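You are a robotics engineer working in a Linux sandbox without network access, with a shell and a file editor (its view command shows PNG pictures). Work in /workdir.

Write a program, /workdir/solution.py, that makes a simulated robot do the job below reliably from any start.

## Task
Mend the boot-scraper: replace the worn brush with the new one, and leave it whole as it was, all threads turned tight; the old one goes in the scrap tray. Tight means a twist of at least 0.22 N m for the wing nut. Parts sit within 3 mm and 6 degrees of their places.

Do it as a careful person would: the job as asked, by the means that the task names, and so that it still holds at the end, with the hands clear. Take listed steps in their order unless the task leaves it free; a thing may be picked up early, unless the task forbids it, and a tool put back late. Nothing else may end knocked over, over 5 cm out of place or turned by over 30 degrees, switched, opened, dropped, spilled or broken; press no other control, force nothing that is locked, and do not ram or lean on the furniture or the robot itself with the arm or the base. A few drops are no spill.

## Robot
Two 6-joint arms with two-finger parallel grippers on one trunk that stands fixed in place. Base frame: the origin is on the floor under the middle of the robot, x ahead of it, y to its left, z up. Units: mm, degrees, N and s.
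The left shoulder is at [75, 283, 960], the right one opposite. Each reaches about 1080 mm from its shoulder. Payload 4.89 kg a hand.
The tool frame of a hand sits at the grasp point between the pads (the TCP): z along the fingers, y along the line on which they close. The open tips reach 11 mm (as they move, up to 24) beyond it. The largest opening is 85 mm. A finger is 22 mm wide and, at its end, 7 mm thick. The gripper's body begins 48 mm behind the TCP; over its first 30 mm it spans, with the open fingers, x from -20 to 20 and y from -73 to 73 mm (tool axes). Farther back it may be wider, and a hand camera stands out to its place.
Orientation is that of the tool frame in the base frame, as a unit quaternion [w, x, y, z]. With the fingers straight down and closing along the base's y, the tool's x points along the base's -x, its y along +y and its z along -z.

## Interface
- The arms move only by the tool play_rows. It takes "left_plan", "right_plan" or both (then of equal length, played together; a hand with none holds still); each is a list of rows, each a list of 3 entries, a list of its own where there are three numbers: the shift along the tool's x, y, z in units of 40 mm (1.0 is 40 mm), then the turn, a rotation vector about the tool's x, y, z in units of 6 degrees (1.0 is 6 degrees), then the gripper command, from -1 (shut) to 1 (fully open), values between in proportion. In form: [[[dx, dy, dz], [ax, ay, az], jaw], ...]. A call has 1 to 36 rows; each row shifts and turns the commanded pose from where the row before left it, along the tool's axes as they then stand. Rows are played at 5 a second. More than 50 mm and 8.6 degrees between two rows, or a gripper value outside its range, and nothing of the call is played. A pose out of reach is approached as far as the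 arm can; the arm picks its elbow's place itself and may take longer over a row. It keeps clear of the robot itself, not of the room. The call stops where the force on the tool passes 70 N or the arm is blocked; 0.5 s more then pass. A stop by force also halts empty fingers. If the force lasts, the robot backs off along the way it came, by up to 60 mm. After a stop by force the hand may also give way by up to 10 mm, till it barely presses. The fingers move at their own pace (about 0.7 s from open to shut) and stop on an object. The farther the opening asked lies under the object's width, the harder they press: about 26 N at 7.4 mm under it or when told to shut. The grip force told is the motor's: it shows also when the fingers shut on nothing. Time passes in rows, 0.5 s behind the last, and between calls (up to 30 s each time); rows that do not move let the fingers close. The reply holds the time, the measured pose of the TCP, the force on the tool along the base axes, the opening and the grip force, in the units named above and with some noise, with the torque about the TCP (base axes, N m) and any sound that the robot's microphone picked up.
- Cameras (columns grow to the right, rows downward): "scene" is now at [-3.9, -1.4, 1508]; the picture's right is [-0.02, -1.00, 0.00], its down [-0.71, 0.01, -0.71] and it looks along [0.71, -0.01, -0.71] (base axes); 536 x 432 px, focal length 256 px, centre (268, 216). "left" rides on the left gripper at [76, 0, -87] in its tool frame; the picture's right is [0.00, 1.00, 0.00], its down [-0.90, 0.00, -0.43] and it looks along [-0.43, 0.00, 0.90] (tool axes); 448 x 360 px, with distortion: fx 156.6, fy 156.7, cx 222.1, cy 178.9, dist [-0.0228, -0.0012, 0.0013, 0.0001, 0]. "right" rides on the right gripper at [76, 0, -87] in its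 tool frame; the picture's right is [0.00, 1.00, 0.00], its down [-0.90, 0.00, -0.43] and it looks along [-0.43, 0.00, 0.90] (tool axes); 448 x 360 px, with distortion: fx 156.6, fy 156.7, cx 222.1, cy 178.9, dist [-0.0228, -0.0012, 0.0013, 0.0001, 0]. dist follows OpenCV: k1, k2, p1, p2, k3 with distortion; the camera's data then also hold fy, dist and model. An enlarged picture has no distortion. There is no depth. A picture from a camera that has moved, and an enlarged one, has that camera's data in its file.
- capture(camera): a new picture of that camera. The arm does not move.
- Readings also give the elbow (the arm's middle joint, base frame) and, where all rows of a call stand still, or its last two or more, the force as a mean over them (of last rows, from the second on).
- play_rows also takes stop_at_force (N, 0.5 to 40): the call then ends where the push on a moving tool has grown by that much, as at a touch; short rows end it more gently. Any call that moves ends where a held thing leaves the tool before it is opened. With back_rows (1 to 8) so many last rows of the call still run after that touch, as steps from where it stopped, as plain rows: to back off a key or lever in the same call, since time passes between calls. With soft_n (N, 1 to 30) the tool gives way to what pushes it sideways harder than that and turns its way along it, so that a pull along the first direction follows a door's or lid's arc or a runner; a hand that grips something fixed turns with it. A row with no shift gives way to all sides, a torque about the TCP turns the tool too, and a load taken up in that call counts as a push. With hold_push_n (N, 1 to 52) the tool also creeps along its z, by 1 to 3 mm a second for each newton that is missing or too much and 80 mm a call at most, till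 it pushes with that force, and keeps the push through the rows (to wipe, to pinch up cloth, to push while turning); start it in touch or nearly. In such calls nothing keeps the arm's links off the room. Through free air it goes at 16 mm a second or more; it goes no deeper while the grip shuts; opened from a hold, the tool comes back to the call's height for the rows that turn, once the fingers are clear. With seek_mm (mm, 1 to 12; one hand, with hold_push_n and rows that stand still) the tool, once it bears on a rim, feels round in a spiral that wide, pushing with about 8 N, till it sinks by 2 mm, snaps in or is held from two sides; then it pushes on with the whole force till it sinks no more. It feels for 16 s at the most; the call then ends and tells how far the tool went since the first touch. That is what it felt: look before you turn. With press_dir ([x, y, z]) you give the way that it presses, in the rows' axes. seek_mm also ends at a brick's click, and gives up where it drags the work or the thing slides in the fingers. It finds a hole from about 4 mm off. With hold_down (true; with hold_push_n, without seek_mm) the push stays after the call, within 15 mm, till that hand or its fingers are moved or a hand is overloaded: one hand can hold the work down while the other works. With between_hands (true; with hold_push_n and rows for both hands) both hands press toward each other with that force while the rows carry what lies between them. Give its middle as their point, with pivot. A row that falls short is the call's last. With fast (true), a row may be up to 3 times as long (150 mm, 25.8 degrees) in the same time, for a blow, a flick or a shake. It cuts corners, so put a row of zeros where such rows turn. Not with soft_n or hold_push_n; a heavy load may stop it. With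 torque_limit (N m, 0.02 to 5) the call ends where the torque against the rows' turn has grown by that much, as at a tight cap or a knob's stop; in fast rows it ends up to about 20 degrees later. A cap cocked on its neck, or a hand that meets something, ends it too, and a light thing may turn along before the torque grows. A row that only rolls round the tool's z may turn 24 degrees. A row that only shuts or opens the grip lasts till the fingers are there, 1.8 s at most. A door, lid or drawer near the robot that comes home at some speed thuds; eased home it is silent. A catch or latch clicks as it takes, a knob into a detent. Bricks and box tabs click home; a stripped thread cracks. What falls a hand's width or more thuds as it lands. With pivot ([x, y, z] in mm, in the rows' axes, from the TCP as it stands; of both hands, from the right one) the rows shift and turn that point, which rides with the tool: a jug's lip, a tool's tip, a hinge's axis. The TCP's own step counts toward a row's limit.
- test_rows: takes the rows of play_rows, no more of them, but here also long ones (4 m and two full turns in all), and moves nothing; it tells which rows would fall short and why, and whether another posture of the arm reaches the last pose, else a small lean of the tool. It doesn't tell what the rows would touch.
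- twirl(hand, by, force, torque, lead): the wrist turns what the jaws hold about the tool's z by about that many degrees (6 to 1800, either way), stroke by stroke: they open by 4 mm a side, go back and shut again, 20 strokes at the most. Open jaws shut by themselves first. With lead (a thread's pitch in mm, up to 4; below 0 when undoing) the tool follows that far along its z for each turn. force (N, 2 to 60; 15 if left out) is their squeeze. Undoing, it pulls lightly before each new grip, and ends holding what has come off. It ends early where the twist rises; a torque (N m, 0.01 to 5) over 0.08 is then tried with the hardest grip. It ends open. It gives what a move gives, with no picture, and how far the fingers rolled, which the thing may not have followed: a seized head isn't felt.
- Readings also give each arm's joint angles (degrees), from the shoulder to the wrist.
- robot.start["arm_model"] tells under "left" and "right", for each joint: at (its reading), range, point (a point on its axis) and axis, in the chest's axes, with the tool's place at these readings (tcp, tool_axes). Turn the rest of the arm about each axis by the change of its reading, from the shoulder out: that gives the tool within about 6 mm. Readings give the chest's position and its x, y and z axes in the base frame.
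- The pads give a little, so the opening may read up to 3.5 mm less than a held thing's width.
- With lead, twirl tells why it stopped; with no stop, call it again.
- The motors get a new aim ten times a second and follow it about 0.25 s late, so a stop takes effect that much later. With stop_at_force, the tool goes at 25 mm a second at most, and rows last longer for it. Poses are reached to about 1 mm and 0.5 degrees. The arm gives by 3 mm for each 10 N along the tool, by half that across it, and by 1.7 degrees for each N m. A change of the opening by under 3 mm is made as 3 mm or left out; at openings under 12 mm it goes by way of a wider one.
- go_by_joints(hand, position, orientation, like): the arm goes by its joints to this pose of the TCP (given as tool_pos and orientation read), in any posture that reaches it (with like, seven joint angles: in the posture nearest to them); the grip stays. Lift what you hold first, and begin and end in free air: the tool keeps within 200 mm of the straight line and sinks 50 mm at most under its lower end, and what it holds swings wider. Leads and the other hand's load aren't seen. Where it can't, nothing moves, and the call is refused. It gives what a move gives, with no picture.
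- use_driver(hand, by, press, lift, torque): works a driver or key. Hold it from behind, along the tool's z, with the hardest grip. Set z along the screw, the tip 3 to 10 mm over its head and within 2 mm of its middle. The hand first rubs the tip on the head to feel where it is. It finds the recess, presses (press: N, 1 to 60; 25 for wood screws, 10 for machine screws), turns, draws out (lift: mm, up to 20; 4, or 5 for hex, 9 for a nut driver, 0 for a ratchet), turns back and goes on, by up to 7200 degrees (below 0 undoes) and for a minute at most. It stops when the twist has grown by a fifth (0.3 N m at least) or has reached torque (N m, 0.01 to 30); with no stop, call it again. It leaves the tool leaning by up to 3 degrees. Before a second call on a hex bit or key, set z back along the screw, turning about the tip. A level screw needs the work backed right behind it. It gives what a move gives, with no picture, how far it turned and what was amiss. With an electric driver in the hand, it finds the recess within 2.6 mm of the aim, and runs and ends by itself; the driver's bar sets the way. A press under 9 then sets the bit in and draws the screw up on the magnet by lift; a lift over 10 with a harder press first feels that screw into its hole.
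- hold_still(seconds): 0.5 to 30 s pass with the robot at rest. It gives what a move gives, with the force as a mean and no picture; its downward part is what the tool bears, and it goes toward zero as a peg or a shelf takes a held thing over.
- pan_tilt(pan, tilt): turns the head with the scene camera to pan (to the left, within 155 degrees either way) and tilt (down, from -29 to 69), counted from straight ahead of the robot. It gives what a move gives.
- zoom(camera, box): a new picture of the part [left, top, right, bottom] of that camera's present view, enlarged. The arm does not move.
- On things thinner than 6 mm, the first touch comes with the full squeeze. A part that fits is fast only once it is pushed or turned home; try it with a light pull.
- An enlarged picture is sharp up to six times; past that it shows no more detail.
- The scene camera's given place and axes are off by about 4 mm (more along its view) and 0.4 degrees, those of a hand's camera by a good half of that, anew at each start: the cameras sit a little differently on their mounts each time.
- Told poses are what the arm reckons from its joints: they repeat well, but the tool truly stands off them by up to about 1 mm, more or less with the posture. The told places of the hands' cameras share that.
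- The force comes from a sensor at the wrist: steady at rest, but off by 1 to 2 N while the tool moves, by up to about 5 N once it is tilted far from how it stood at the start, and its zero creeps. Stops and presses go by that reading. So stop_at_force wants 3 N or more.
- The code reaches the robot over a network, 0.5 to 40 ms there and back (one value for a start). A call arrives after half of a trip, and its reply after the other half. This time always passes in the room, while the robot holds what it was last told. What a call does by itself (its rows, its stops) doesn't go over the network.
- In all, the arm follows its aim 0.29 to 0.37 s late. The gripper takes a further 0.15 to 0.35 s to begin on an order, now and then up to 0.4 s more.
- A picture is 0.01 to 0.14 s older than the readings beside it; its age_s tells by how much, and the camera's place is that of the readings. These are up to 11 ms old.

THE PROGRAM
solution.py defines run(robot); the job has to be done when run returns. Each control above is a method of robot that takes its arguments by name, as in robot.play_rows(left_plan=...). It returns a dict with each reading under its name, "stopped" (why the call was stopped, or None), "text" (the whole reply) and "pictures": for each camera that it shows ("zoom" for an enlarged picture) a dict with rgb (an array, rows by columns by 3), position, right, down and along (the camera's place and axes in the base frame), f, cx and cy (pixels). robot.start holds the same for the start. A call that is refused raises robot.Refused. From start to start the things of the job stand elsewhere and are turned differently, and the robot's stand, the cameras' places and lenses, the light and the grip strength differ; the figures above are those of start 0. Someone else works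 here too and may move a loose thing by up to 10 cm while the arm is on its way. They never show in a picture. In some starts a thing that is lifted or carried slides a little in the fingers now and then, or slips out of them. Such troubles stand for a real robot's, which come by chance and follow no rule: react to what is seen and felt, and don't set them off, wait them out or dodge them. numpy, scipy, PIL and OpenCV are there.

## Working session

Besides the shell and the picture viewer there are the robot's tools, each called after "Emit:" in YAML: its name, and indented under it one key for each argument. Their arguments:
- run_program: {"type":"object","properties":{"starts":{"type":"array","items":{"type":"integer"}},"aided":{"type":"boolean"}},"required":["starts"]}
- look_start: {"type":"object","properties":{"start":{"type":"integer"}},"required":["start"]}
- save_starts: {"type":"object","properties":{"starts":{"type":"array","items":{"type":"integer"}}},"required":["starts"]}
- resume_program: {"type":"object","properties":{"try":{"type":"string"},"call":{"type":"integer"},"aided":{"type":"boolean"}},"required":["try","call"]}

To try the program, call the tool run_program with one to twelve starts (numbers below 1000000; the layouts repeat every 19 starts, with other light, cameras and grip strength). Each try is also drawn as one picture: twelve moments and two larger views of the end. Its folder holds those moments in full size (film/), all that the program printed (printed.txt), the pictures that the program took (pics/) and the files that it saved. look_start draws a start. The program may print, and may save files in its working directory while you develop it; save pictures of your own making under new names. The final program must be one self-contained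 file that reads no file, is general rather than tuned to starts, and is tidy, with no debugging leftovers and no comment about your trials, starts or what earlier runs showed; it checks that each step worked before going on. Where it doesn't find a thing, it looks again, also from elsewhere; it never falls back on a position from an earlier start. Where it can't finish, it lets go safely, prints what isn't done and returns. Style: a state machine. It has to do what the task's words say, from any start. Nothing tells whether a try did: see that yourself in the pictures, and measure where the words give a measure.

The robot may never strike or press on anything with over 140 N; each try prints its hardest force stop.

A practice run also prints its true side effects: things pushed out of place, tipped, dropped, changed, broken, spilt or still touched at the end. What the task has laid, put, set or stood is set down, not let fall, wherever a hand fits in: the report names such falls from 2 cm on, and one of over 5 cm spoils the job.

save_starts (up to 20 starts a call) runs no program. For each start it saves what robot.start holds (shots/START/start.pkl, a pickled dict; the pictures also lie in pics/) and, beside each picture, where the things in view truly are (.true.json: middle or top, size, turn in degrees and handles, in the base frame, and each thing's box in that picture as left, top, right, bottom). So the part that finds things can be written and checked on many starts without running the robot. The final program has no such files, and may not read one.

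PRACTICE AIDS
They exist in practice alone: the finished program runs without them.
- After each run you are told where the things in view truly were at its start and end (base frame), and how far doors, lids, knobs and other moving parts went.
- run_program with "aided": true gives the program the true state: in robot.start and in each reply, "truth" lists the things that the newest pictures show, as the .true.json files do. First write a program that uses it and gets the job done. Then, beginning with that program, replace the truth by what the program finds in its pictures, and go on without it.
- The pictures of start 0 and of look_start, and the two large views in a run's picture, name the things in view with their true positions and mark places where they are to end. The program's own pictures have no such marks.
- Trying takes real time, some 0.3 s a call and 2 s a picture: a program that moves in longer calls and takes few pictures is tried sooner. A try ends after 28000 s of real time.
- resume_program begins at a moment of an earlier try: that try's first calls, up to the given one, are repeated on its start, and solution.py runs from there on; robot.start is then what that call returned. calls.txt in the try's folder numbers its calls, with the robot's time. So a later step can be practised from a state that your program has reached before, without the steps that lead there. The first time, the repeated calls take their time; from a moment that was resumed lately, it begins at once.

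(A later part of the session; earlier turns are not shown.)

```bash
cd /workdir && cat src/a_geom.py src/b_models.py
```

```text
"""Mends a boot-scraper: the worn brush is exchanged for the new one.

Units are mm, degrees, N and N m. Poses are 4 x 4 matrices along the axes of the robot's base,
with heights counted from the top of the bench.
"""
import functools
import itertools
from dataclasses import dataclass

import cv2
import numpy as np
from scipy import ndimage
from scipy.optimize import minimize
from scipy.spatial import ConvexHull
from scipy.spatial.transform import Rotation

BENCH_HEIGHT = 740.0        # nominal; each hand measures it by touch
PLATE_TOP = 12.0
BOARD_THICKNESS = 18.0
BLOCK_HEIGHT = 70.0
BLOCK_TOP = PLATE_TOP + BOARD_THICKNESS + BLOCK_HEIGHT
STUD_TOP = 106.5
STUD_SHOULDER = 96.2        # where the thread gives way to the thicker shank
STUD_OFFSET = 105.0
THREAD_PITCH = 1.25
TRAY_FLOOR = 4.0


class Trouble(Exception):
    """A step did not go as it was meant to."""


# ---------------------------------------------------------------- poses

UP = np.array([0.0, 0.0, 1.0])
DOWN = np.diag([-1.0, 1.0, -1.0, 1.0])


def pose(position=(0, 0, 0), turn=(0, 0, 0)):
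    """A pose from a position and a rotation vector."""
    matrix = np.eye(4)
    matrix[:3, :3] = cv2.Rodrigues(np.radians(np.asarray(turn, float)))[0]
    matrix[:3, 3] = position
    return matrix


def upright(position, yaw):
    return pose(position, (0, 0, yaw))


def hand_pose(height, yaw=0.0, lean=0.0):
    """The tool over a thing's origin, fingers down. A positive lean lifts the hand's camera."""
    return upright((0, 0, height), yaw) @ pose(turn=(0, lean, 0)) @ DOWN


def tipping(direction, toward):
    """The least turn that takes one unit vector to another, as its axis and its angle."""
    axis = np.cross(direction, toward)
    return axis / max(np.linalg.norm(axis), 1e-9), np.degrees(np.arccos(np.clip(np.dot(direction, toward), -1, 1)))


def levelled(matrix):
    return upright(matrix[:3, 3], yaw_of(matrix))


def nudge(delta):
    return pose(delta[:3], delta[3:6])


def inverse(matrix):
    return np.linalg.inv(matrix)


def apply(matrix, points):
    return np.asarray(points, float) @ matrix[:3, :3].T + matrix[:3, 3]


def shifted(matrix, x=0.0, y=0.0, z=0.0):
    """The pose moved along the base's axes."""
    return pose((x, y, z)) @ matrix


def at_height(matrix, height):
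    return shifted(matrix, z=height - matrix[2, 3])


def turn_of(matrix):
    return np.degrees(Rotation.from_matrix(matrix[:3, :3]).as_rotvec())


def yaw_of(matrix):
    return np.degrees(np.arctan2(matrix[1, 0] - matrix[0, 1], matrix[0, 0] + matrix[1, 1]))


def tilt_of(matrix):
    return np.degrees(np.arccos(np.clip(matrix[2, 2], -1, 1)))


def wrap(angle, period=360.0):
    return (angle + period / 2) % period - period / 2


def distance(a, b):
    """The level distance between two poses."""
    return float(np.hypot(*(a[:2, 3] - b[:2, 3])))


def angle_between(a, b):
    return float(np.linalg.norm(turn_of(inverse(a) @ b)))


# ---------------------------------------------------------------- shapes of the things

class Shape:
    """Convex solids of known colours, with samples on their edges, their surfaces and their tops.

    An edge sample is a point, a tangent and, where it shows only as an outline, the surface's normal.
    A surface sample is a point, its normal and the index of its solid.
    """

    def __init__(self, spacing):
        self.spacing = spacing
        self.solids, self.hulls, self.colours, self.patches = [], [], [], []
        self.corners = np.zeros((0, 3))
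        self.edges = np.zeros((0, 9))
        self.surface = np.zeros((0, 7))

    def centre(self):
        return (self.corners.min(0) + self.corners.max(0)) / 2

    def radius(self):
        return np.linalg.norm(self.corners - self.centre, axis=1).max()

    def points(self):
        return np.vstack([self.corners, self.surface[:, :3]])

    def girths(self):
        """How far it reaches from each of its axes."""
        squares = (self.corners - self.centre) ** 2
        return np.sqrt((squares.sum(1, keepdims=True) - squares).max(0))

    def solid(self, colour, corners):
        hull = ConvexHull(corners)
        triangles = hull.points[hull.simplices]
        areas = np.linalg.norm(np.cross(*np.diff(triangles, axis=1).swapaxes(0, 1)), axis=1).cumsum() / 2
        faces = np.searchsorted(areas, np.arange(0, areas[-1] - 1e-6, (1.5 * self.spacing) ** 2), "right")
        points = (triangles[faces] * RANDOM.dirichlet((1, 1, 1), len(faces))[..., None]).sum(1)
        samples = np.column_stack([points, hull.equations[faces, :3], np.full(len(faces), len(self.solids))])
        planes = np.unique(hull.equations.round(6), axis=0)
        self.surface = np.vstack([self.surface[gap(self.surface[:, :3], [planes]) > 0.1],
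                                  samples[gap(points, self.solids) > 0.1]])
        self.solids.append(planes)
        self.colours.append(colour)
        self.hulls.append(hull.points[np.sort(hull.vertices)])
        self.corners = np.vstack(self.hulls)

    def line(self, a, b, normal=(0, 0, 0)):
        a, b = np.asarray(a, float), np.asarray(b, float)
        length = np.linalg.norm(b - a)
        count = max(1, int(length / self.spacing))
        points = a + np.outer((np.arange(count) + 0.5) / count, b - a)
        rest = np.tile(np.concatenate([(b - a) / length, normal]), (count, 1))
        self.edges = np.vstack([self.edges, np.hstack([points, rest])])

    def circle(self, centre, radius):
        points = centre + radius * SPOKES
        self.edges = np.vstack([self.edges, np.hstack([points, np.cross([0, 0, 1], SPOKES), 0 * SPOKES])])
        return points

    def barrel(self, radius, z0, z1):
        for spoke in SPOKES:
            self.line(radius * spoke + (0, 0, z0), radius * spoke + (0, 0, z1), spoke)

    def prism(self, colour, outline, y0, y1, edged=True):
        """An outline in x and z, drawn out along y."""
        near, far = ([(x, y, z) for x, z in outline] for y in (y0, y1))
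        self.solid(colour, near + far)
        for i in range(len(outline) if edged else 0):
            self.line(near[i - 1], near[i])
            self.line(far[i - 1], far[i])
            self.line(near[i], far[i])

    def box(self, colour, x, y, z, edged=True):
        self.prism(colour, [(x[0], z[0]), (x[1], z[0]), (x[1], z[1]), (x[0], z[1])], *y, edged)

    def rim(self, x, y, z, rounding):
        """The straight parts of a level rectangle with rounded corners."""
        for side in (0, 1):
            self.line((x[side], y[0] + rounding, z), (x[side], y[1] - rounding, z))
            self.line((x[0] + rounding, y[side], z), (x[1] - rounding, y[side], z))

    def patch(self, colour, x, y, z, hollow=None):
        """A level rectangle of one colour, or a band of width `hollow` along its border."""
        grid = np.array(list(itertools.product(
            *(np.linspace(lo, hi, int((hi - lo) / self.spacing) + 2) for lo, hi in (x, y)), [z])))
        if hollow:
            inside = np.minimum(grid[:, :2] - (x[0], y[0]), (x[1], y[1]) - grid[:, :2]).min(1)
            grid = grid[inside <= hollow]
        self.patches.append((colour, grid))


RANDOM = np.random.default_rng(0)
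SPOKES = np.array([(np.cos(angle), np.sin(angle), 0.0) for angle in np.radians(np.arange(0, 360, 15))])


def nut_shape():
    """The wings lie along x."""
    shape = Shape(1.2)
    shape.solid("gold", np.vstack([shape.circle((0, 0, 0), 8.0), shape.circle((0, 0, 9.4), 8.0),
                                    shape.circle((0, 0, 10.2), 7.3)]))
    shape.circle((0, 0, 10.2), 4.3)
    shape.circle((0, 0, 0), 4.3)
    shape.barrel(8.0, 0, 9.4)
    wing = [(6, 0), (19.6, 10.5), (20, 19.4), (17.2, 22), (12, 22), (6.1, 10.2)]
    for sign in (1, -1):
        shape.prism("gold", [(sign * x, z) for x, z in wing], -2.05, 2.05)
    return shape


def block_shape():
    """A side brush; its bristles point along x."""
    shape = Shape(3.0)
    shape.box("wood", (-20, 20), (-27, 27), (0, BLOCK_HEIGHT))
    shape.box("red", (20, 43), (-24, 24), (27, 66), edged=False)
    shape.circle((0, 0, BLOCK_HEIGHT), 5.0)
    shape.circle((0, 0, 0), 5.0)
    return shape


def brush_shape(board, bristles):
    """It lies along x."""
    shape = Shape(4.0)
    shape.box(board, (-125, 125), (-27, 27), (0, BOARD_THICKNESS))
    shape.box(bristles, (-78, 78), (-27, 27), (BOARD_THICKNESS, 42), edged=False)
    for sign in (1, -1):
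        shape.circle((sign * STUD_OFFSET, 0, BOARD_THICKNESS), 5.0)
        shape.patch(board, sorted((sign * 84, sign * 122)), (-24, 24), BOARD_THICKNESS)
    shape.patch(bristles, (-72, 72), (-22, 22), 36)
    shape.patch("bench", (-143, 143), (-45, 45), 0, hollow=13)
    return shape


def scraper_shape():
    """The studs stand on y, and the blade runs along them at negative x."""
    shape = Shape(5.0)
    shape.solid("dark", [(x, y, z) + 25 * spoke for x in (-61, 34) for y in (-120, 120) for z in (0, PLATE_TOP)
                         for spoke in SPOKES[::2]])
    shape.box("dark", (-60, -56), (-125, 125), (PLATE_TOP, 53), edged=False)
    for sign in (1, -1):
        shape.box("dark", (-31, 31), (sign * 127, sign * 135), (PLATE_TOP, 62), edged=False)
        shape.box("dark", (-4, 4), sign * STUD_OFFSET + np.array([-4, 4]), (PLATE_TOP, STUD_TOP), edged=False)
    shape.rim((-86, 59), (-145, 145), PLATE_TOP / 2, 25)
    shape.patch("dark", (-83, 56), (-142, 142), PLATE_TOP, hollow=14)
    shape.patch("bench", (-104, 77), (-163, 163), 0, hollow=14)
    return shape


def tray_shape():
    """It lies along x."""
    shape = Shape(5.0)
    shape.box("brown", (-150, 150), (-55, 55), (0, TRAY_FLOOR), edged=False)
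    for sign in (1, -1):
        shape.box("brown", (-150, 150), (sign * 51, sign * 55), (TRAY_FLOOR, 30), edged=False)
        shape.box("brown", (sign * 146, sign * 150), (-51, 51), (TRAY_FLOOR, 30), edged=False)
    shape.rim((-150, 150), (-55, 55), 30, 15)
    shape.patch("brown", (-146, 146), (-51, 51), 30, hollow=18)
    shape.patch("bench", (-168, 168), (-73, 73), 0, hollow=14)
    return shape


def stud_shape():
    """The threaded tip; the origin is on its top."""
    shape = Shape(1.0)
    length = STUD_TOP - STUD_SHOULDER
    shape.solid("white", np.vstack([shape.circle((0, 0, -z), radius) for z, radius in ((0, 3.0), (1, 4.0), (length, 4.0))]))
    shape.barrel(4.0, -length, -1)
    return shape


@functools.cache
def hand_shape(opening):
    """The gripper, in the tool's axes."""
    shape, half, tip = Shape(4.0), opening / 2, fingertip_reach(opening)
    for sign in (1, -1):
        shape.box("dark", (-11, 11), (sign * half, sign * (half + 7.5)), (tip - 38, tip), edged=False)
        link = [(half + 2, tip - 32), (half + 16, tip - 32), (half + 33, tip - 48), (60, -85), (5, -85)]
        shape.solid("dark", [(x, sign * y, z) for y, z in link for x in (-20, 20)])
    shape.box("dark", (-38, 38), (-45, 45), (-120, -66), edged=False)
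    return shape


def fingertip_reach(opening):
    """How far the fingertips stand beyond the tool's origin."""
    return float(np.interp(opening, (0, 16, 32, 54, 70, 85), (24, 24, 23.2, 19.7, 16, 11)))


def gap(points, solids):
    """How far each point is from the nearest of the solids, at the least; below zero inside."""
    gaps = np.full(points.shape[:-1], np.inf)
    for planes in solids:
        gaps = np.minimum(gaps, (points @ planes[:, :3].T + planes[:, 3]).max(-1))
    return gaps


def first_hit(starts, ends, planes):
    """At what share of its length each line enters the solid; infinite where it does not."""
    start = starts @ planes[:, :3].T + planes[:, 3] + 0.12
    rate = (ends - starts) @ planes[:, :3].T
    rate[np.abs(rate) < 1e-9] = 1e-9
    crossing = -start / rate
    enter = np.where(rate < 0, crossing, 0).max(-1).clip(0)
    leave = np.where(rate > 0, crossing, 1).min(-1).clip(None, 1)
    return np.where(enter < leave, enter, np.inf)


def hidden(points, eye, solids):
    """Which points have one of the solids between them and the eye."""
    covered = np.zeros(len(points), bool)
    for planes in solids:
        covered |= first_hit(points, eye, planes) < 1
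    return covered


def placed(solids, at, swell=0.0):
    """The solids' planes, carried to a pose and moved outward by `swell`."""
    return [planes @ inverse(at) - (0, 0, 0, swell) for planes in solids]
```

```bash
cd /workdir && cat src/c_view.py src/d_colour.py src/dl_locate.py
```

```text
# ---------------------------------------------------------------- pictures

class View:
    """A picture with its camera. `mount` corrects the camera's told pose, in the camera's axes."""

    def __init__(self, picture, bench, mount=None, blockers=()):
        self.rgb = np.asarray(picture["rgb"], np.float32)
        self.told = np.eye(4)
        axes = np.array([picture["right"], picture["down"], picture["along"]], float).T
        self.told[:3, :3] = Rotation.from_matrix(axes).as_matrix()
        self.told[:3, 3] = np.subtract(picture["position"], (0, 0, bench))
        self.mount = np.zeros(6) if mount is None else mount
        self.focal = np.array([picture["f"], picture.get("fy") or picture["f"]], float)
        self.centre = np.array([picture["cx"], picture["cy"]], float) - 0.5
        self.dist = picture.get("dist")
        self.size = np.array(self.rgb.shape[1::-1])
        self.blockers = list(blockers)
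        self.smooth = cv2.GaussianBlur(np.sqrt(self.rgb + 8), (0, 0), 0.8)

    def camera(self, mount=None):
        return self.told @ nudge(self.mount if mount is None else mount)

    def eye(self):
        return self.camera()[:3, 3]

    def pixels(self, points, mount=None):
        local = apply(inverse(self.camera(mount)), points)
        flat = local[..., :2] / np.maximum(local[..., 2:], 1.0)
        if self.dist is not None:
            k1, k2, p1, p2, k3 = self.dist
            x, y = flat[..., 0].clip(-2.5, 2.5), flat[..., 1].clip(-2.5, 2.5)
            r2 = np.minimum(x * x + y * y, 6.0)
            gain = 1 + r2 * (k1 + r2 * (k2 + r2 * k3))
            flat = np.stack([x * gain + 2 * p1 * x * y + p2 * (r2 + 2 * x * x),
                             y * gain + 2 * p2 * x * y + p1 * (r2 + 2 * y * y)], -1)
        return flat * self.focal + self.centre

    def sees(self, points, margin=4):
        """Which points lie in the picture and behind none of the blockers."""
        pixels = self.pixels(points)
        inside = ((pixels > margin) & (pixels < self.size - 1 - margin)).all(-1)
        return inside & ~hidden(points, self.eye(), self.blockers)

    def scale(self, point):
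        """Pixels per mm at a point."""
        return self.focal[0] / max(apply(inverse(self.camera()), point)[2], 1.0)

    def box_round(self, points, margin):
        """The zoom box that shows the points with a margin (mm) round them."""
        pixels = self.pixels(points).clip(0, self.size)
        low, high = pixels.min(0), pixels.max(0)
        span = high - low + 2 * margin * self.scale(np.mean(points, axis=0))
        half = self.size * np.clip((span / self.size).max(), 1 / 6, 1) / 2
        middle = np.clip((low + high) / 2, half, self.size - half)
        return [int(round(value)) for value in (*(middle - half), *(middle + half))]


def sample(image, pixels, border=cv2.BORDER_REPLICATE):
    """The image's values at an array of pixels."""
    flat = pixels.reshape(-1, 2).astype(np.float32)
    padded = np.vstack([flat, np.zeros((-len(flat) % 512, 2), np.float32)]).reshape(-1, 512, 2)
    values = cv2.remap(image, padded, None, cv2.INTER_LINEAR, borderMode=border)
    return values.reshape(-1, *image.shape[2:])[:len(flat)].reshape(pixels.shape[:-1] + image.shape[2:])


# ---------------------------------------------------------------- measuring by edges

def visible_edges(shape, at, view):
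    """The shape's edge samples that the view shows, with their normals in the picture."""
    points, tangents, surfaces = shape.edges[:, :3], shape.edges[:, 3:6], shape.edges[:, 6:]
    eye = apply(inverse(at), view.eye())
    across = np.cross(eye - points, tangents)
    outline = np.abs((across * surfaces).sum(1)) > 0.99 * np.linalg.norm(across, axis=1)
    along = view.pixels(apply(at, points + 0.1 * tangents)) - view.pixels(apply(at, points))
    length = np.linalg.norm(along, axis=1)
    keep = (outline | ~surfaces.any(1)) & (length > 0.03 * view.scale(at[:3, 3]))
    keep &= ~hidden(points, eye, shape.solids) & view.sees(apply(at, points))
    along = along[keep] / length[keep, None]
    return points[keep], np.stack([-along[:, 1], along[:, 0]], 1)


def nearest_edges(view, pixels, normals, reach):
    """For each pixel the offset of the likeliest edge along its normal, and how clear that is (0 to 1)."""
    offsets = np.arange(-np.ceil(reach) - 1, np.ceil(reach) + 1.01, 0.5)
    tangents = np.stack([normals[:, 1], -normals[:, 0]], 1)
    line = pixels[:, None] + offsets[:, None] * normals[:, None]
    colours = sum(sample(view.smooth, line + side * tangents[:, None]) for side in (-1.2, 0, 1.2)) / 3
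    contrast = np.linalg.norm(colours[:, 2:] - colours[:, :-2], axis=2)
    offsets, left, middle, right = offsets[2:-2], contrast[:, :-2], contrast[:, 1:-1], contrast[:, 2:]
    clearness = (middle ** 2 / (middle ** 2 + 0.5 ** 2)) * ((middle >= left) & (middle > right))
    merit = clearness * np.sqrt(middle) * np.exp(-1.5 * (offsets / reach) ** 2)
    pick = np.arange(len(pixels)), merit.argmax(1)
    bend = np.minimum(left[pick] - 2 * middle[pick] + right[pick], -1e-6)
    between = np.clip(0.5 * (left[pick] - right[pick]) / bend, -0.5, 0.5)
    return offsets[pick[1]] + 0.5 * between, clearness[pick]


def fit_edges(shape, start, views, spread, axes=None, reaches=(2.0, 1.2, 0.8, 0.5, 0.4), mount_spread=()):
    """Moves the shape until its edges lie on those in the views.

    `spread` tells how far it may stray from `start` along and about the `axes` (a pose; by default
    the base's axes at the shape); `reaches` are the search widths (mm) of the passes. With
    `mount_spread`, the views' shared mount correction is fitted as well.
    Returns the pose and the share of the edges that were matched.
    """
    axes = pose(start[:3, 3]) if axes is None else axes
    local = inverse(axes) @ start
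    spreads = np.concatenate([spread, mount_spread]).clip(1e-4)
    state = np.concatenate([np.zeros(6), views[0].mount])[:len(spreads)]
    matched = 0.0
    for reach in reaches:
        at, found = axes @ nudge(state) @ local, []
        for view in views:
            points, normals = visible_edges(shape, at, view)
            if len(points) >= 12:
                pixels, width = view.pixels(apply(at, points)), max(reach * view.scale(at[:3, 3]), 1.6)
                offsets, clearness = nearest_edges(view, pixels, normals, width)
                found.append((view, points, normals, pixels + offsets[:, None] * normals, clearness, width))
        if not found:
            return start, 0.0

        def misses(values):
            trial, mount = axes @ nudge(values) @ local, values[6:] if len(mount_spread) else None
            return np.concatenate([((view.pixels(apply(trial, points), mount) - goals) * normals).sum(1) / width
                                   for view, points, normals, goals, _, width in found])

        clearness = np.concatenate([entry[4] for entry in found])
        miss = misses(state)
        slopes = np.stack([(misses(state + 0.01 * unit) - miss) / 0.01 for unit in np.eye(len(state))], 1)
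        step = np.zeros(len(state))
        for cut in (1.0, 0.7, 0.5, 0.4, 0.3, 0.3):
            weights = clearness / (1 + ((miss + slopes @ step) / cut) ** 2) ** 2
            step = -np.linalg.solve(slopes.T @ (slopes * weights[:, None]) + np.diag(spreads ** -2.0),
                                    slopes.T @ (weights * miss) + state / spreads ** 2)
        state += step
        if len(mount_spread):
            views[0].mount[:] = state[6:]
        matched = float(np.mean(clearness * (np.abs(miss + slopes @ step) < 0.6)))
    return axes @ nudge(state) @ local, matched


def search_edges(shape, start, view, ranges, axes=None):
    """The pose with most edge contrast on a grid round `start`; `ranges` are the grid's half widths."""
    axes = pose(start[:3, 3]) if axes is None else axes
    step = max(shape.spacing / 2, max(ranges[:3]) / 18)
    turn_step = np.degrees(1.5 * step / np.linalg.norm(shape.corners, axis=1).max())
    grids = [np.linspace(-half, half, 2 * int(np.ceil(half / size)) + 1)
             for half, size in zip(ranges, [step] * 3 + [turn_step] * 3)]
    shifts = np.array(list(itertools.product(*grids[:3]))) @ axes[:3, :3].T
    turned = [axes @ pose(turn=turn) @ inverse(axes) @ start for turn in itertools.product(*grids[3:])]
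    dx, dy = (cv2.Sobel(view.smooth, cv2.CV_32F, *order, scale=0.125) for order in ((1, 0), (0, 1)))
    tensor = np.stack([(dx * dx).sum(2), (dx * dy).sum(2), (dy * dy).sum(2)], 2)
    tensor /= tensor[..., :1] + tensor[..., 2:] + 0.2
    tensor = cv2.GaussianBlur(tensor, (0, 0), max(0.35 * step * view.scale(start[:3, 3]), 0.5))
    scores = np.zeros((len(turned), len(shifts)))
    for row, at in zip(scores, turned):
        points, normals = visible_edges(shape, at, view)
        if len(points) >= 12:
            every = max(1, len(points) // 90)
            points, (nx, ny) = points[::every], normals[::every].T
            values = sample(tensor, view.pixels(apply(at, points) + shifts[:, None]), cv2.BORDER_CONSTANT)
            across = values[..., 0] * nx * nx + 2 * values[..., 1] * nx * ny + values[..., 2] * ny * ny
            row[:] = (2 * across - values[..., 0] - values[..., 2]).mean(1)
    turn, shift = np.unravel_index(scores.argmax(), scores.shape)
    return shifted(turned[turn], *shifts[shift])


def measure(shape, start, view, ranges, axes=None):
    """Searches for the shape near `start` and fits it; returns the pose and the matched share."""
    best = search_edges(shape, start, view, ranges, axes)
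    step = max(shape.spacing / 2, max(ranges[:3]) / 18)
    reaches = [max(share * step, 0.4) for share in (1.4, 1.0, 0.6, 0.4, 0.3)]
    return fit_edges(shape, best, [view], np.minimum(ranges, 3.0), axes, reaches)


# ---------------------------------------------------------------- measuring by the bristles' pattern

class Tufts:
    """The pattern of a brush's tufts, on the half that the hand's camera sees."""

    def __init__(self, view, at):
        near = np.sign(apply(inverse(at), view.eye())[0])
        self.grid = np.array(list(itertools.product(near * np.arange(-10.0, 75), np.arange(-21.0, 22), [41.0])))
        self.middle = pose(self.grid.mean(0))
        self.known = sample(self.pattern(view, at), view.pixels(apply(at, self.grid)))
        self.known /= np.mean(self.known ** 2)

    def pattern(self, view, at):
        """The picture with its brightness and contrast evened out."""
        blur, values = 4 * view.scale((at @ self.middle)[:3, 3]), view.smooth.sum(-1)
        values -= cv2.GaussianBlur(values, (0, 0), blur)
        return values / np.sqrt(cv2.GaussianBlur(values * values, (0, 0), blur) + 0.1)

    def follow(self, view, start):
        """The brush shifted and tipped between the pads until the pattern matches, and how well it does."""
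        pattern = self.pattern(view, start)

        def moved(along, across, up, pitch):
            return start @ self.middle @ pose((along, across, up), (0, pitch, 0)) @ inverse(self.middle)

        def likeness(points, known):
            return (sample(pattern, view.pixels(points), cv2.BORDER_CONSTANT) * known).mean(-1)

        alongs, others = np.arange(-20.0, 21), list(itertools.product([0], range(-30, 11, 2), range(-20, 21, 2)))
        scores = np.array([likeness(apply(moved(0, *other), self.grid[::7]) + alongs[:, None, None] * start[:3, 0],
                                    self.known[::7]) for other in others])
        other, along = np.unravel_index(scores.argmax(), scores.shape)
        simplex = (alongs[along], *others[other]) + np.eye(5, 4)
        fit = minimize(lambda move: -likeness(apply(moved(*move), self.grid), self.known), simplex[-1],
                       method="Nelder-Mead", options={"initial_simplex": simplex, "xatol": 0.02})
        return moved(*fit.x), -fit.fun


# ---------------------------------------------------------------- finding by colours

# Log red over green, log blue over green and log brightness, each against the bench: middles, spreads.
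COLOURS = {
    "bench": ((0.0, 0.0, -0.1), (0.09, 0.11, 0.45)),
    "wood": ((0.47, -0.24, 0.05), (0.12, 0.12, 0.38)),
    "gold": ((0.48, -0.66, -0.5), (0.15, 0.24, 0.6)),
    "brown": ((0.66, -0.3, -0.85), (0.14, 0.16, 0.35)),
    "red": ((1.05, 0.1, -1.0), (0.25, 0.2, 0.6)),
    "grey": ((0.33, 0.12, -0.5), (0.08, 0.1, 0.4)),
    "dark": ((0.22, 0.1, -1.35), (0.15, 0.15, 0.6)),
    "white": ((0.2, 0.14, 0.5), (0.13, 0.13, 0.4)),
}
UNSEEN = 0.25


def colour_odds(view, blur, bench_pixels):
    """How well each pixel fits each colour (0 to 1). The green of the bench sets the white balance."""
    logs = np.log(cv2.GaussianBlur(view.rgb, (0, 0), max(0.6, blur)) + 6)
    tones = np.stack([logs[..., 0] - logs[..., 1], logs[..., 2] - logs[..., 1], logs[..., 1]], -1)
    found = sample(tones, bench_pixels)
    green = found[(found[:, 0] < -0.03) & (found[:, 1] < -0.03) & (found[:, 2] > 3.7)]
    tones -= np.median(green, axis=0) if len(green) > 20 else (-0.2, -0.2, 4.7)
    return {name: np.exp(-0.5 * (((tones - mean) / spread) ** 2).sum(-1)).astype(np.float32)
            for name, (mean, spread) in COLOURS.items()}


class Plan:
    """A view laid out as a map of the bench round a place, with each cell's likely colour."""

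    def __init__(self, view, middle, halves, cell):
        self.view, self.cell = view, cell
        lines = [centre + np.arange(-half, half + 1e-6, cell) for centre, half in zip(middle, halves)]
        self.grid = np.stack(np.meshgrid(*lines, [0.0], indexing="ij"), -1)[:, :, 0]
        self.layers, self.bare, self.rooms = {}, None, None
        odds = colour_odds(view, 0.3 * cell * view.scale((*middle, 0)), view.pixels(self.grid[self.seen(0.0)]))
        self.shares = {colour: value / (sum(odds.values()) + 0.004) for colour, value in odds.items()}

    def seen(self, height):
        return self.view.sees((self.grid + (0, 0, height)).reshape(-1, 3), 1).reshape(self.grid.shape[:2])

    def layer(self, colour, height):
        """How likely each cell is to show the colour, at a height."""
        if (colour, height) not in self.layers:
            values = sample(self.shares[colour], self.view.pixels(self.grid + (0, 0, height)))
            self.layers[colour, height] = np.where(self.seen(height), values, UNSEEN).astype(np.float32)
        return self.layers[colour, height]

    def find(self, shape, yaws):
        """The upright pose at which the shape's patches show their colours best, and how well (0 to 1)."""
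        eye = self.view.eye() - self.grid.mean((0, 1))
        reach = int(max(np.linalg.norm(points[:, :2], axis=1).max() for _, points in shape.patches) / self.cell) + 1
        best = (None, 0.0)
        for yaw in yaws:
            turn, logs = upright((0, 0, 0), yaw), []
            for colour, points in shape.patches:
                shown = points[~hidden(points + (0, 0, 0.2), apply(turn.T, eye), shape.solids)]
                shown = points if colour != "bench" and len(shown) < 4 else shown
                if len(shown):
                    kernel = np.zeros((2 * reach + 1, 2 * reach + 1), np.float32)
                    cells = np.rint(apply(turn, shown)[:, :2] / self.cell).astype(int) + reach
                    np.add.at(kernel, tuple(cells.T), 1 / len(shown))
                    mean = cv2.filter2D(self.layer(colour, points[0, 2]), -1, kernel, borderType=cv2.BORDER_CONSTANT)
                    logs.append(np.log(mean.clip(0.02)))
            scores = np.exp(np.mean(logs, axis=0))
            peak = np.unravel_index(scores.argmax(), scores.shape)
            if scores[peak] > best[1]:
                best = (upright(self.grid[peak], yaw), float(scores[peak]))
        return best

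    def mark_bare(self, vacated, before=None):
        """Works out the room on the bench. What lies behind the `vacated` solids counts as bare,
        and so does what was bare in the map `before`."""
        self.bare = ndimage.median_filter(self.layer("bench", 0.0), 3) > 0.4
        self.bare |= hidden(self.grid.reshape(-1, 3), self.view.eye(), vacated).reshape(self.bare.shape)
        if before:
            self.bare |= before.bare
        self.rooms = ndimage.distance_transform_edt(np.pad(self.bare, 1))[1:-1, 1:-1] * self.cell

    def room(self, points):
        """How far the points are from the nearest thing that is not bare bench."""
        cells = np.rint((points[..., :2] - self.grid[0, 0, :2]) / self.cell).astype(int)
        return self.rooms[tuple(np.moveaxis(cells.clip(0, np.subtract(self.rooms.shape, 1)), -1, 0))]


# ---------------------------------------------------------------- finding a part that lies anyhow

class Relief:
    """How high the known things, given as shapes with their poses, stand over the bench."""

    CORNER, CELL, CELLS = np.array([200.0, -1000.0]), 2.0, (600, 1000)

    def __init__(self, known, swell=1):
        self.known = known
        self.heights = np.zeros(self.CELLS, np.float32)
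        for hull in sorted((apply(at, hull) for shape, at in known for hull in shape.hulls), key=lambda h: h[:, 2].max()):
            outline = np.rint((hull[:, :2] - self.CORNER) / self.CELL).astype(np.int32)[:, ::-1]
            cv2.fillConvexPoly(self.heights, cv2.convexHull(outline), float(hull[:, 2].max()))
        self.heights = cv2.dilate(self.heights, np.ones((swell, swell), np.uint8))

    def cells(self, points):
        return np.rint((points[..., :2] - self.CORNER) / self.CELL).astype(int).clip(0, np.subtract(self.CELLS, 1))

    def clearance(self, points):
        """How far the points are over whatever is under them."""
        return points[..., 2] - self.heights[tuple(np.moveaxis(self.cells(points), -1, 0))]

    def highest(self, point, radius):
        (x0, y0), (x1, y1) = self.cells(point - radius), self.cells(point + radius) + 1
        return self.heights[x0:x1, y0:y1].max()


class Clues:
    """What a view tells of a missing part. For each of its solids and each pixel: toward 1 where the solid's
    colour fits better than what should show there without the part, toward -1 where it fits worse."""

    def __init__(self, view, shape, relief):
        self.view = view
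        pixels = np.stack(np.meshgrid(*(np.arange(0, size, 2) for size in view.size)), -1)
        ends = apply(view.camera(), 2000 * np.dstack([(pixels - view.centre) / view.focal, np.ones(pixels.shape[:2])]))
        solids = [("dark", planes) for planes in view.blockers]
        solids += [pair for other, at in relief.known for pair in zip(other.colours, placed(other.solids, at))]
        hits = np.stack([first_hit(view.eye(), ends, planes) for _, planes in solids])
        self.depth = 2000 * hits.min(0).clip(None, 1).astype(np.float32)
        bare, scale = self.depth == 2000, view.focal[0] / view.eye()[2]
        odds = {colour: value[::2, ::2] for colour, value in colour_odds(view, 0.6 * shape.spacing * scale, pixels[bare]).items()}
        bench, green = np.zeros(bare.shape, np.uint8), ndimage.binary_opening(odds["bench"] > 0.2, iterations=2)
        if green.any():
            cv2.fillConvexPoly(bench, cv2.convexHull(cv2.findNonZero(green.astype(np.uint8))), 1)
        others = 0.02
        for colour, value in odds.items():
            due = np.array([name == colour for name, _ in solids])[hits.argmin(0)] & ~bare
            due |= bare & ((colour == "bench") | (bench == 0) & (colour not in ("gold", "red")))
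            others = others + value * np.maximum(ndimage.maximum_filter(due, 2 * int(1.5 * scale) + 3), 0.1)
        self.layers = np.stack([(odds[colour] - others) / (odds[colour] + others) for colour in shape.colours])

    def at(self, points, solids):
        """The clues for points of the part's solids."""
        columns, rows = np.moveaxis(np.rint(self.view.pixels(points) / 2).astype(int), -1, 0)
        inside = (rows >= 0) & (rows < self.depth.shape[0]) & (columns >= 0) & (columns < self.depth.shape[1])
        rows, columns = rows * inside, columns * inside
        shown = inside & (apply(inverse(self.view.camera()), points)[..., 2] < self.depth[rows, columns] + 4)
        return np.where(shown, self.layers[solids, rows, columns], -0.15)


def likeness_of(shape, turns, centres, clues, relief, count):
    """How well each pose, a turn and a place for the shape's centre, agrees with the clues and rests on something."""
    samples = shape.surface[::max(1, len(shape.surface) // count)]
    matrices = turns.as_matrix().swapaxes(1, 2)
    points, normals = (samples[:, :3] - shape.centre) @ matrices + centres[:, None], samples[:, 3:6] @ matrices
    heights = relief.clearance(points) / shape.spacing
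    scores = -2.0 * (heights < -1) - 0.04 * (heights.min(1, keepdims=True) - 2).clip(0, 10)
    for clue in clues:
        sight = clue.view.eye() - centres[:, None]
        facing = ((normals * sight).sum(-1) / np.linalg.norm(sight, axis=-1)).clip(0)
        scores += 4 * facing * clue.at(points, samples[:, 6].astype(int)) / len(clues)
    return scores.mean(1)


def likely_poses(shape, clues, relief, middle, halves, avoid=()):
    """The poses within a box that agree best with the clues, best first, each with its likeness."""
    spots = middle + RANDOM.uniform(-1, 1, (200000, 3)) * halves
    heights = relief.clearance(spots)
    spots = spots[(heights > 0) & (heights < 1.2 * shape.radius)]
    for other in avoid:
        spots = spots[np.linalg.norm(spots - other, axis=1) > 1.5 * shape.radius + 10]
    promise = np.mean([np.max([clue.at(spots, solid) for solid in range(len(shape.solids))], 0) for clue in clues], 0)
    spots = spots[np.argsort(-promise)[:1000]]
    turns = Rotation.random(6000, RANDOM)
    centres = spots[(len(spots) * RANDOM.random(6000) ** 2).astype(int)] - turns.apply(
        0.5 * (RANDOM.choice(shape.surface[:, :3], 6000) - shape.centre))
    for keep, count, step in ((400, 60, 0.3), (150, 100, 0.16), (60, 200, 0.08), (30, 400, 0.04)):
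        scores = likeness_of(shape, turns, centres, clues, relief, count)
        best = np.argsort(-scores)[:keep]
        turns, centres, scores = turns[best], centres[best], scores[best]
        for _ in range(24):
            steps = step * RANDOM.normal(size=(2, keep, 3)) * (RANDOM.random((2, keep, 3)) < 0.5)
            tried = turns * Rotation.from_rotvec(steps[0] * shape.radius / shape.girths), centres + 0.6 * shape.radius * steps[1]
            found = likeness_of(shape, *tried, clues, relief, count)
            for other in avoid:
                found[np.linalg.norm(tried[1] - other, axis=1) < shape.radius] = -np.inf
            better = (found > scores)[:, None]
            turns = Rotation.from_quat(np.where(better, tried[0].as_quat(), turns.as_quat()))
            centres, scores = np.where(better, tried[1], centres), np.maximum(found, scores)
    return [(pose(centres[i], np.degrees(turns[i].as_rotvec())) @ pose(-shape.centre), scores[i])
            for i in np.argsort(-scores)]


def fit_freely(shape, start, views):
    """Fits the edges of a shape that may lie anyhow."""
    size = shape.radius / 22
    return fit_edges(shape, start, views, [3 * size ** 0.5] * 3 + [6] * 3, pose(apply(start, shape.centre)),
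                     size ** 0.7 * np.array([2.5, 2, 1.4, 1, 0.7, 0.5, 0.4]))
```

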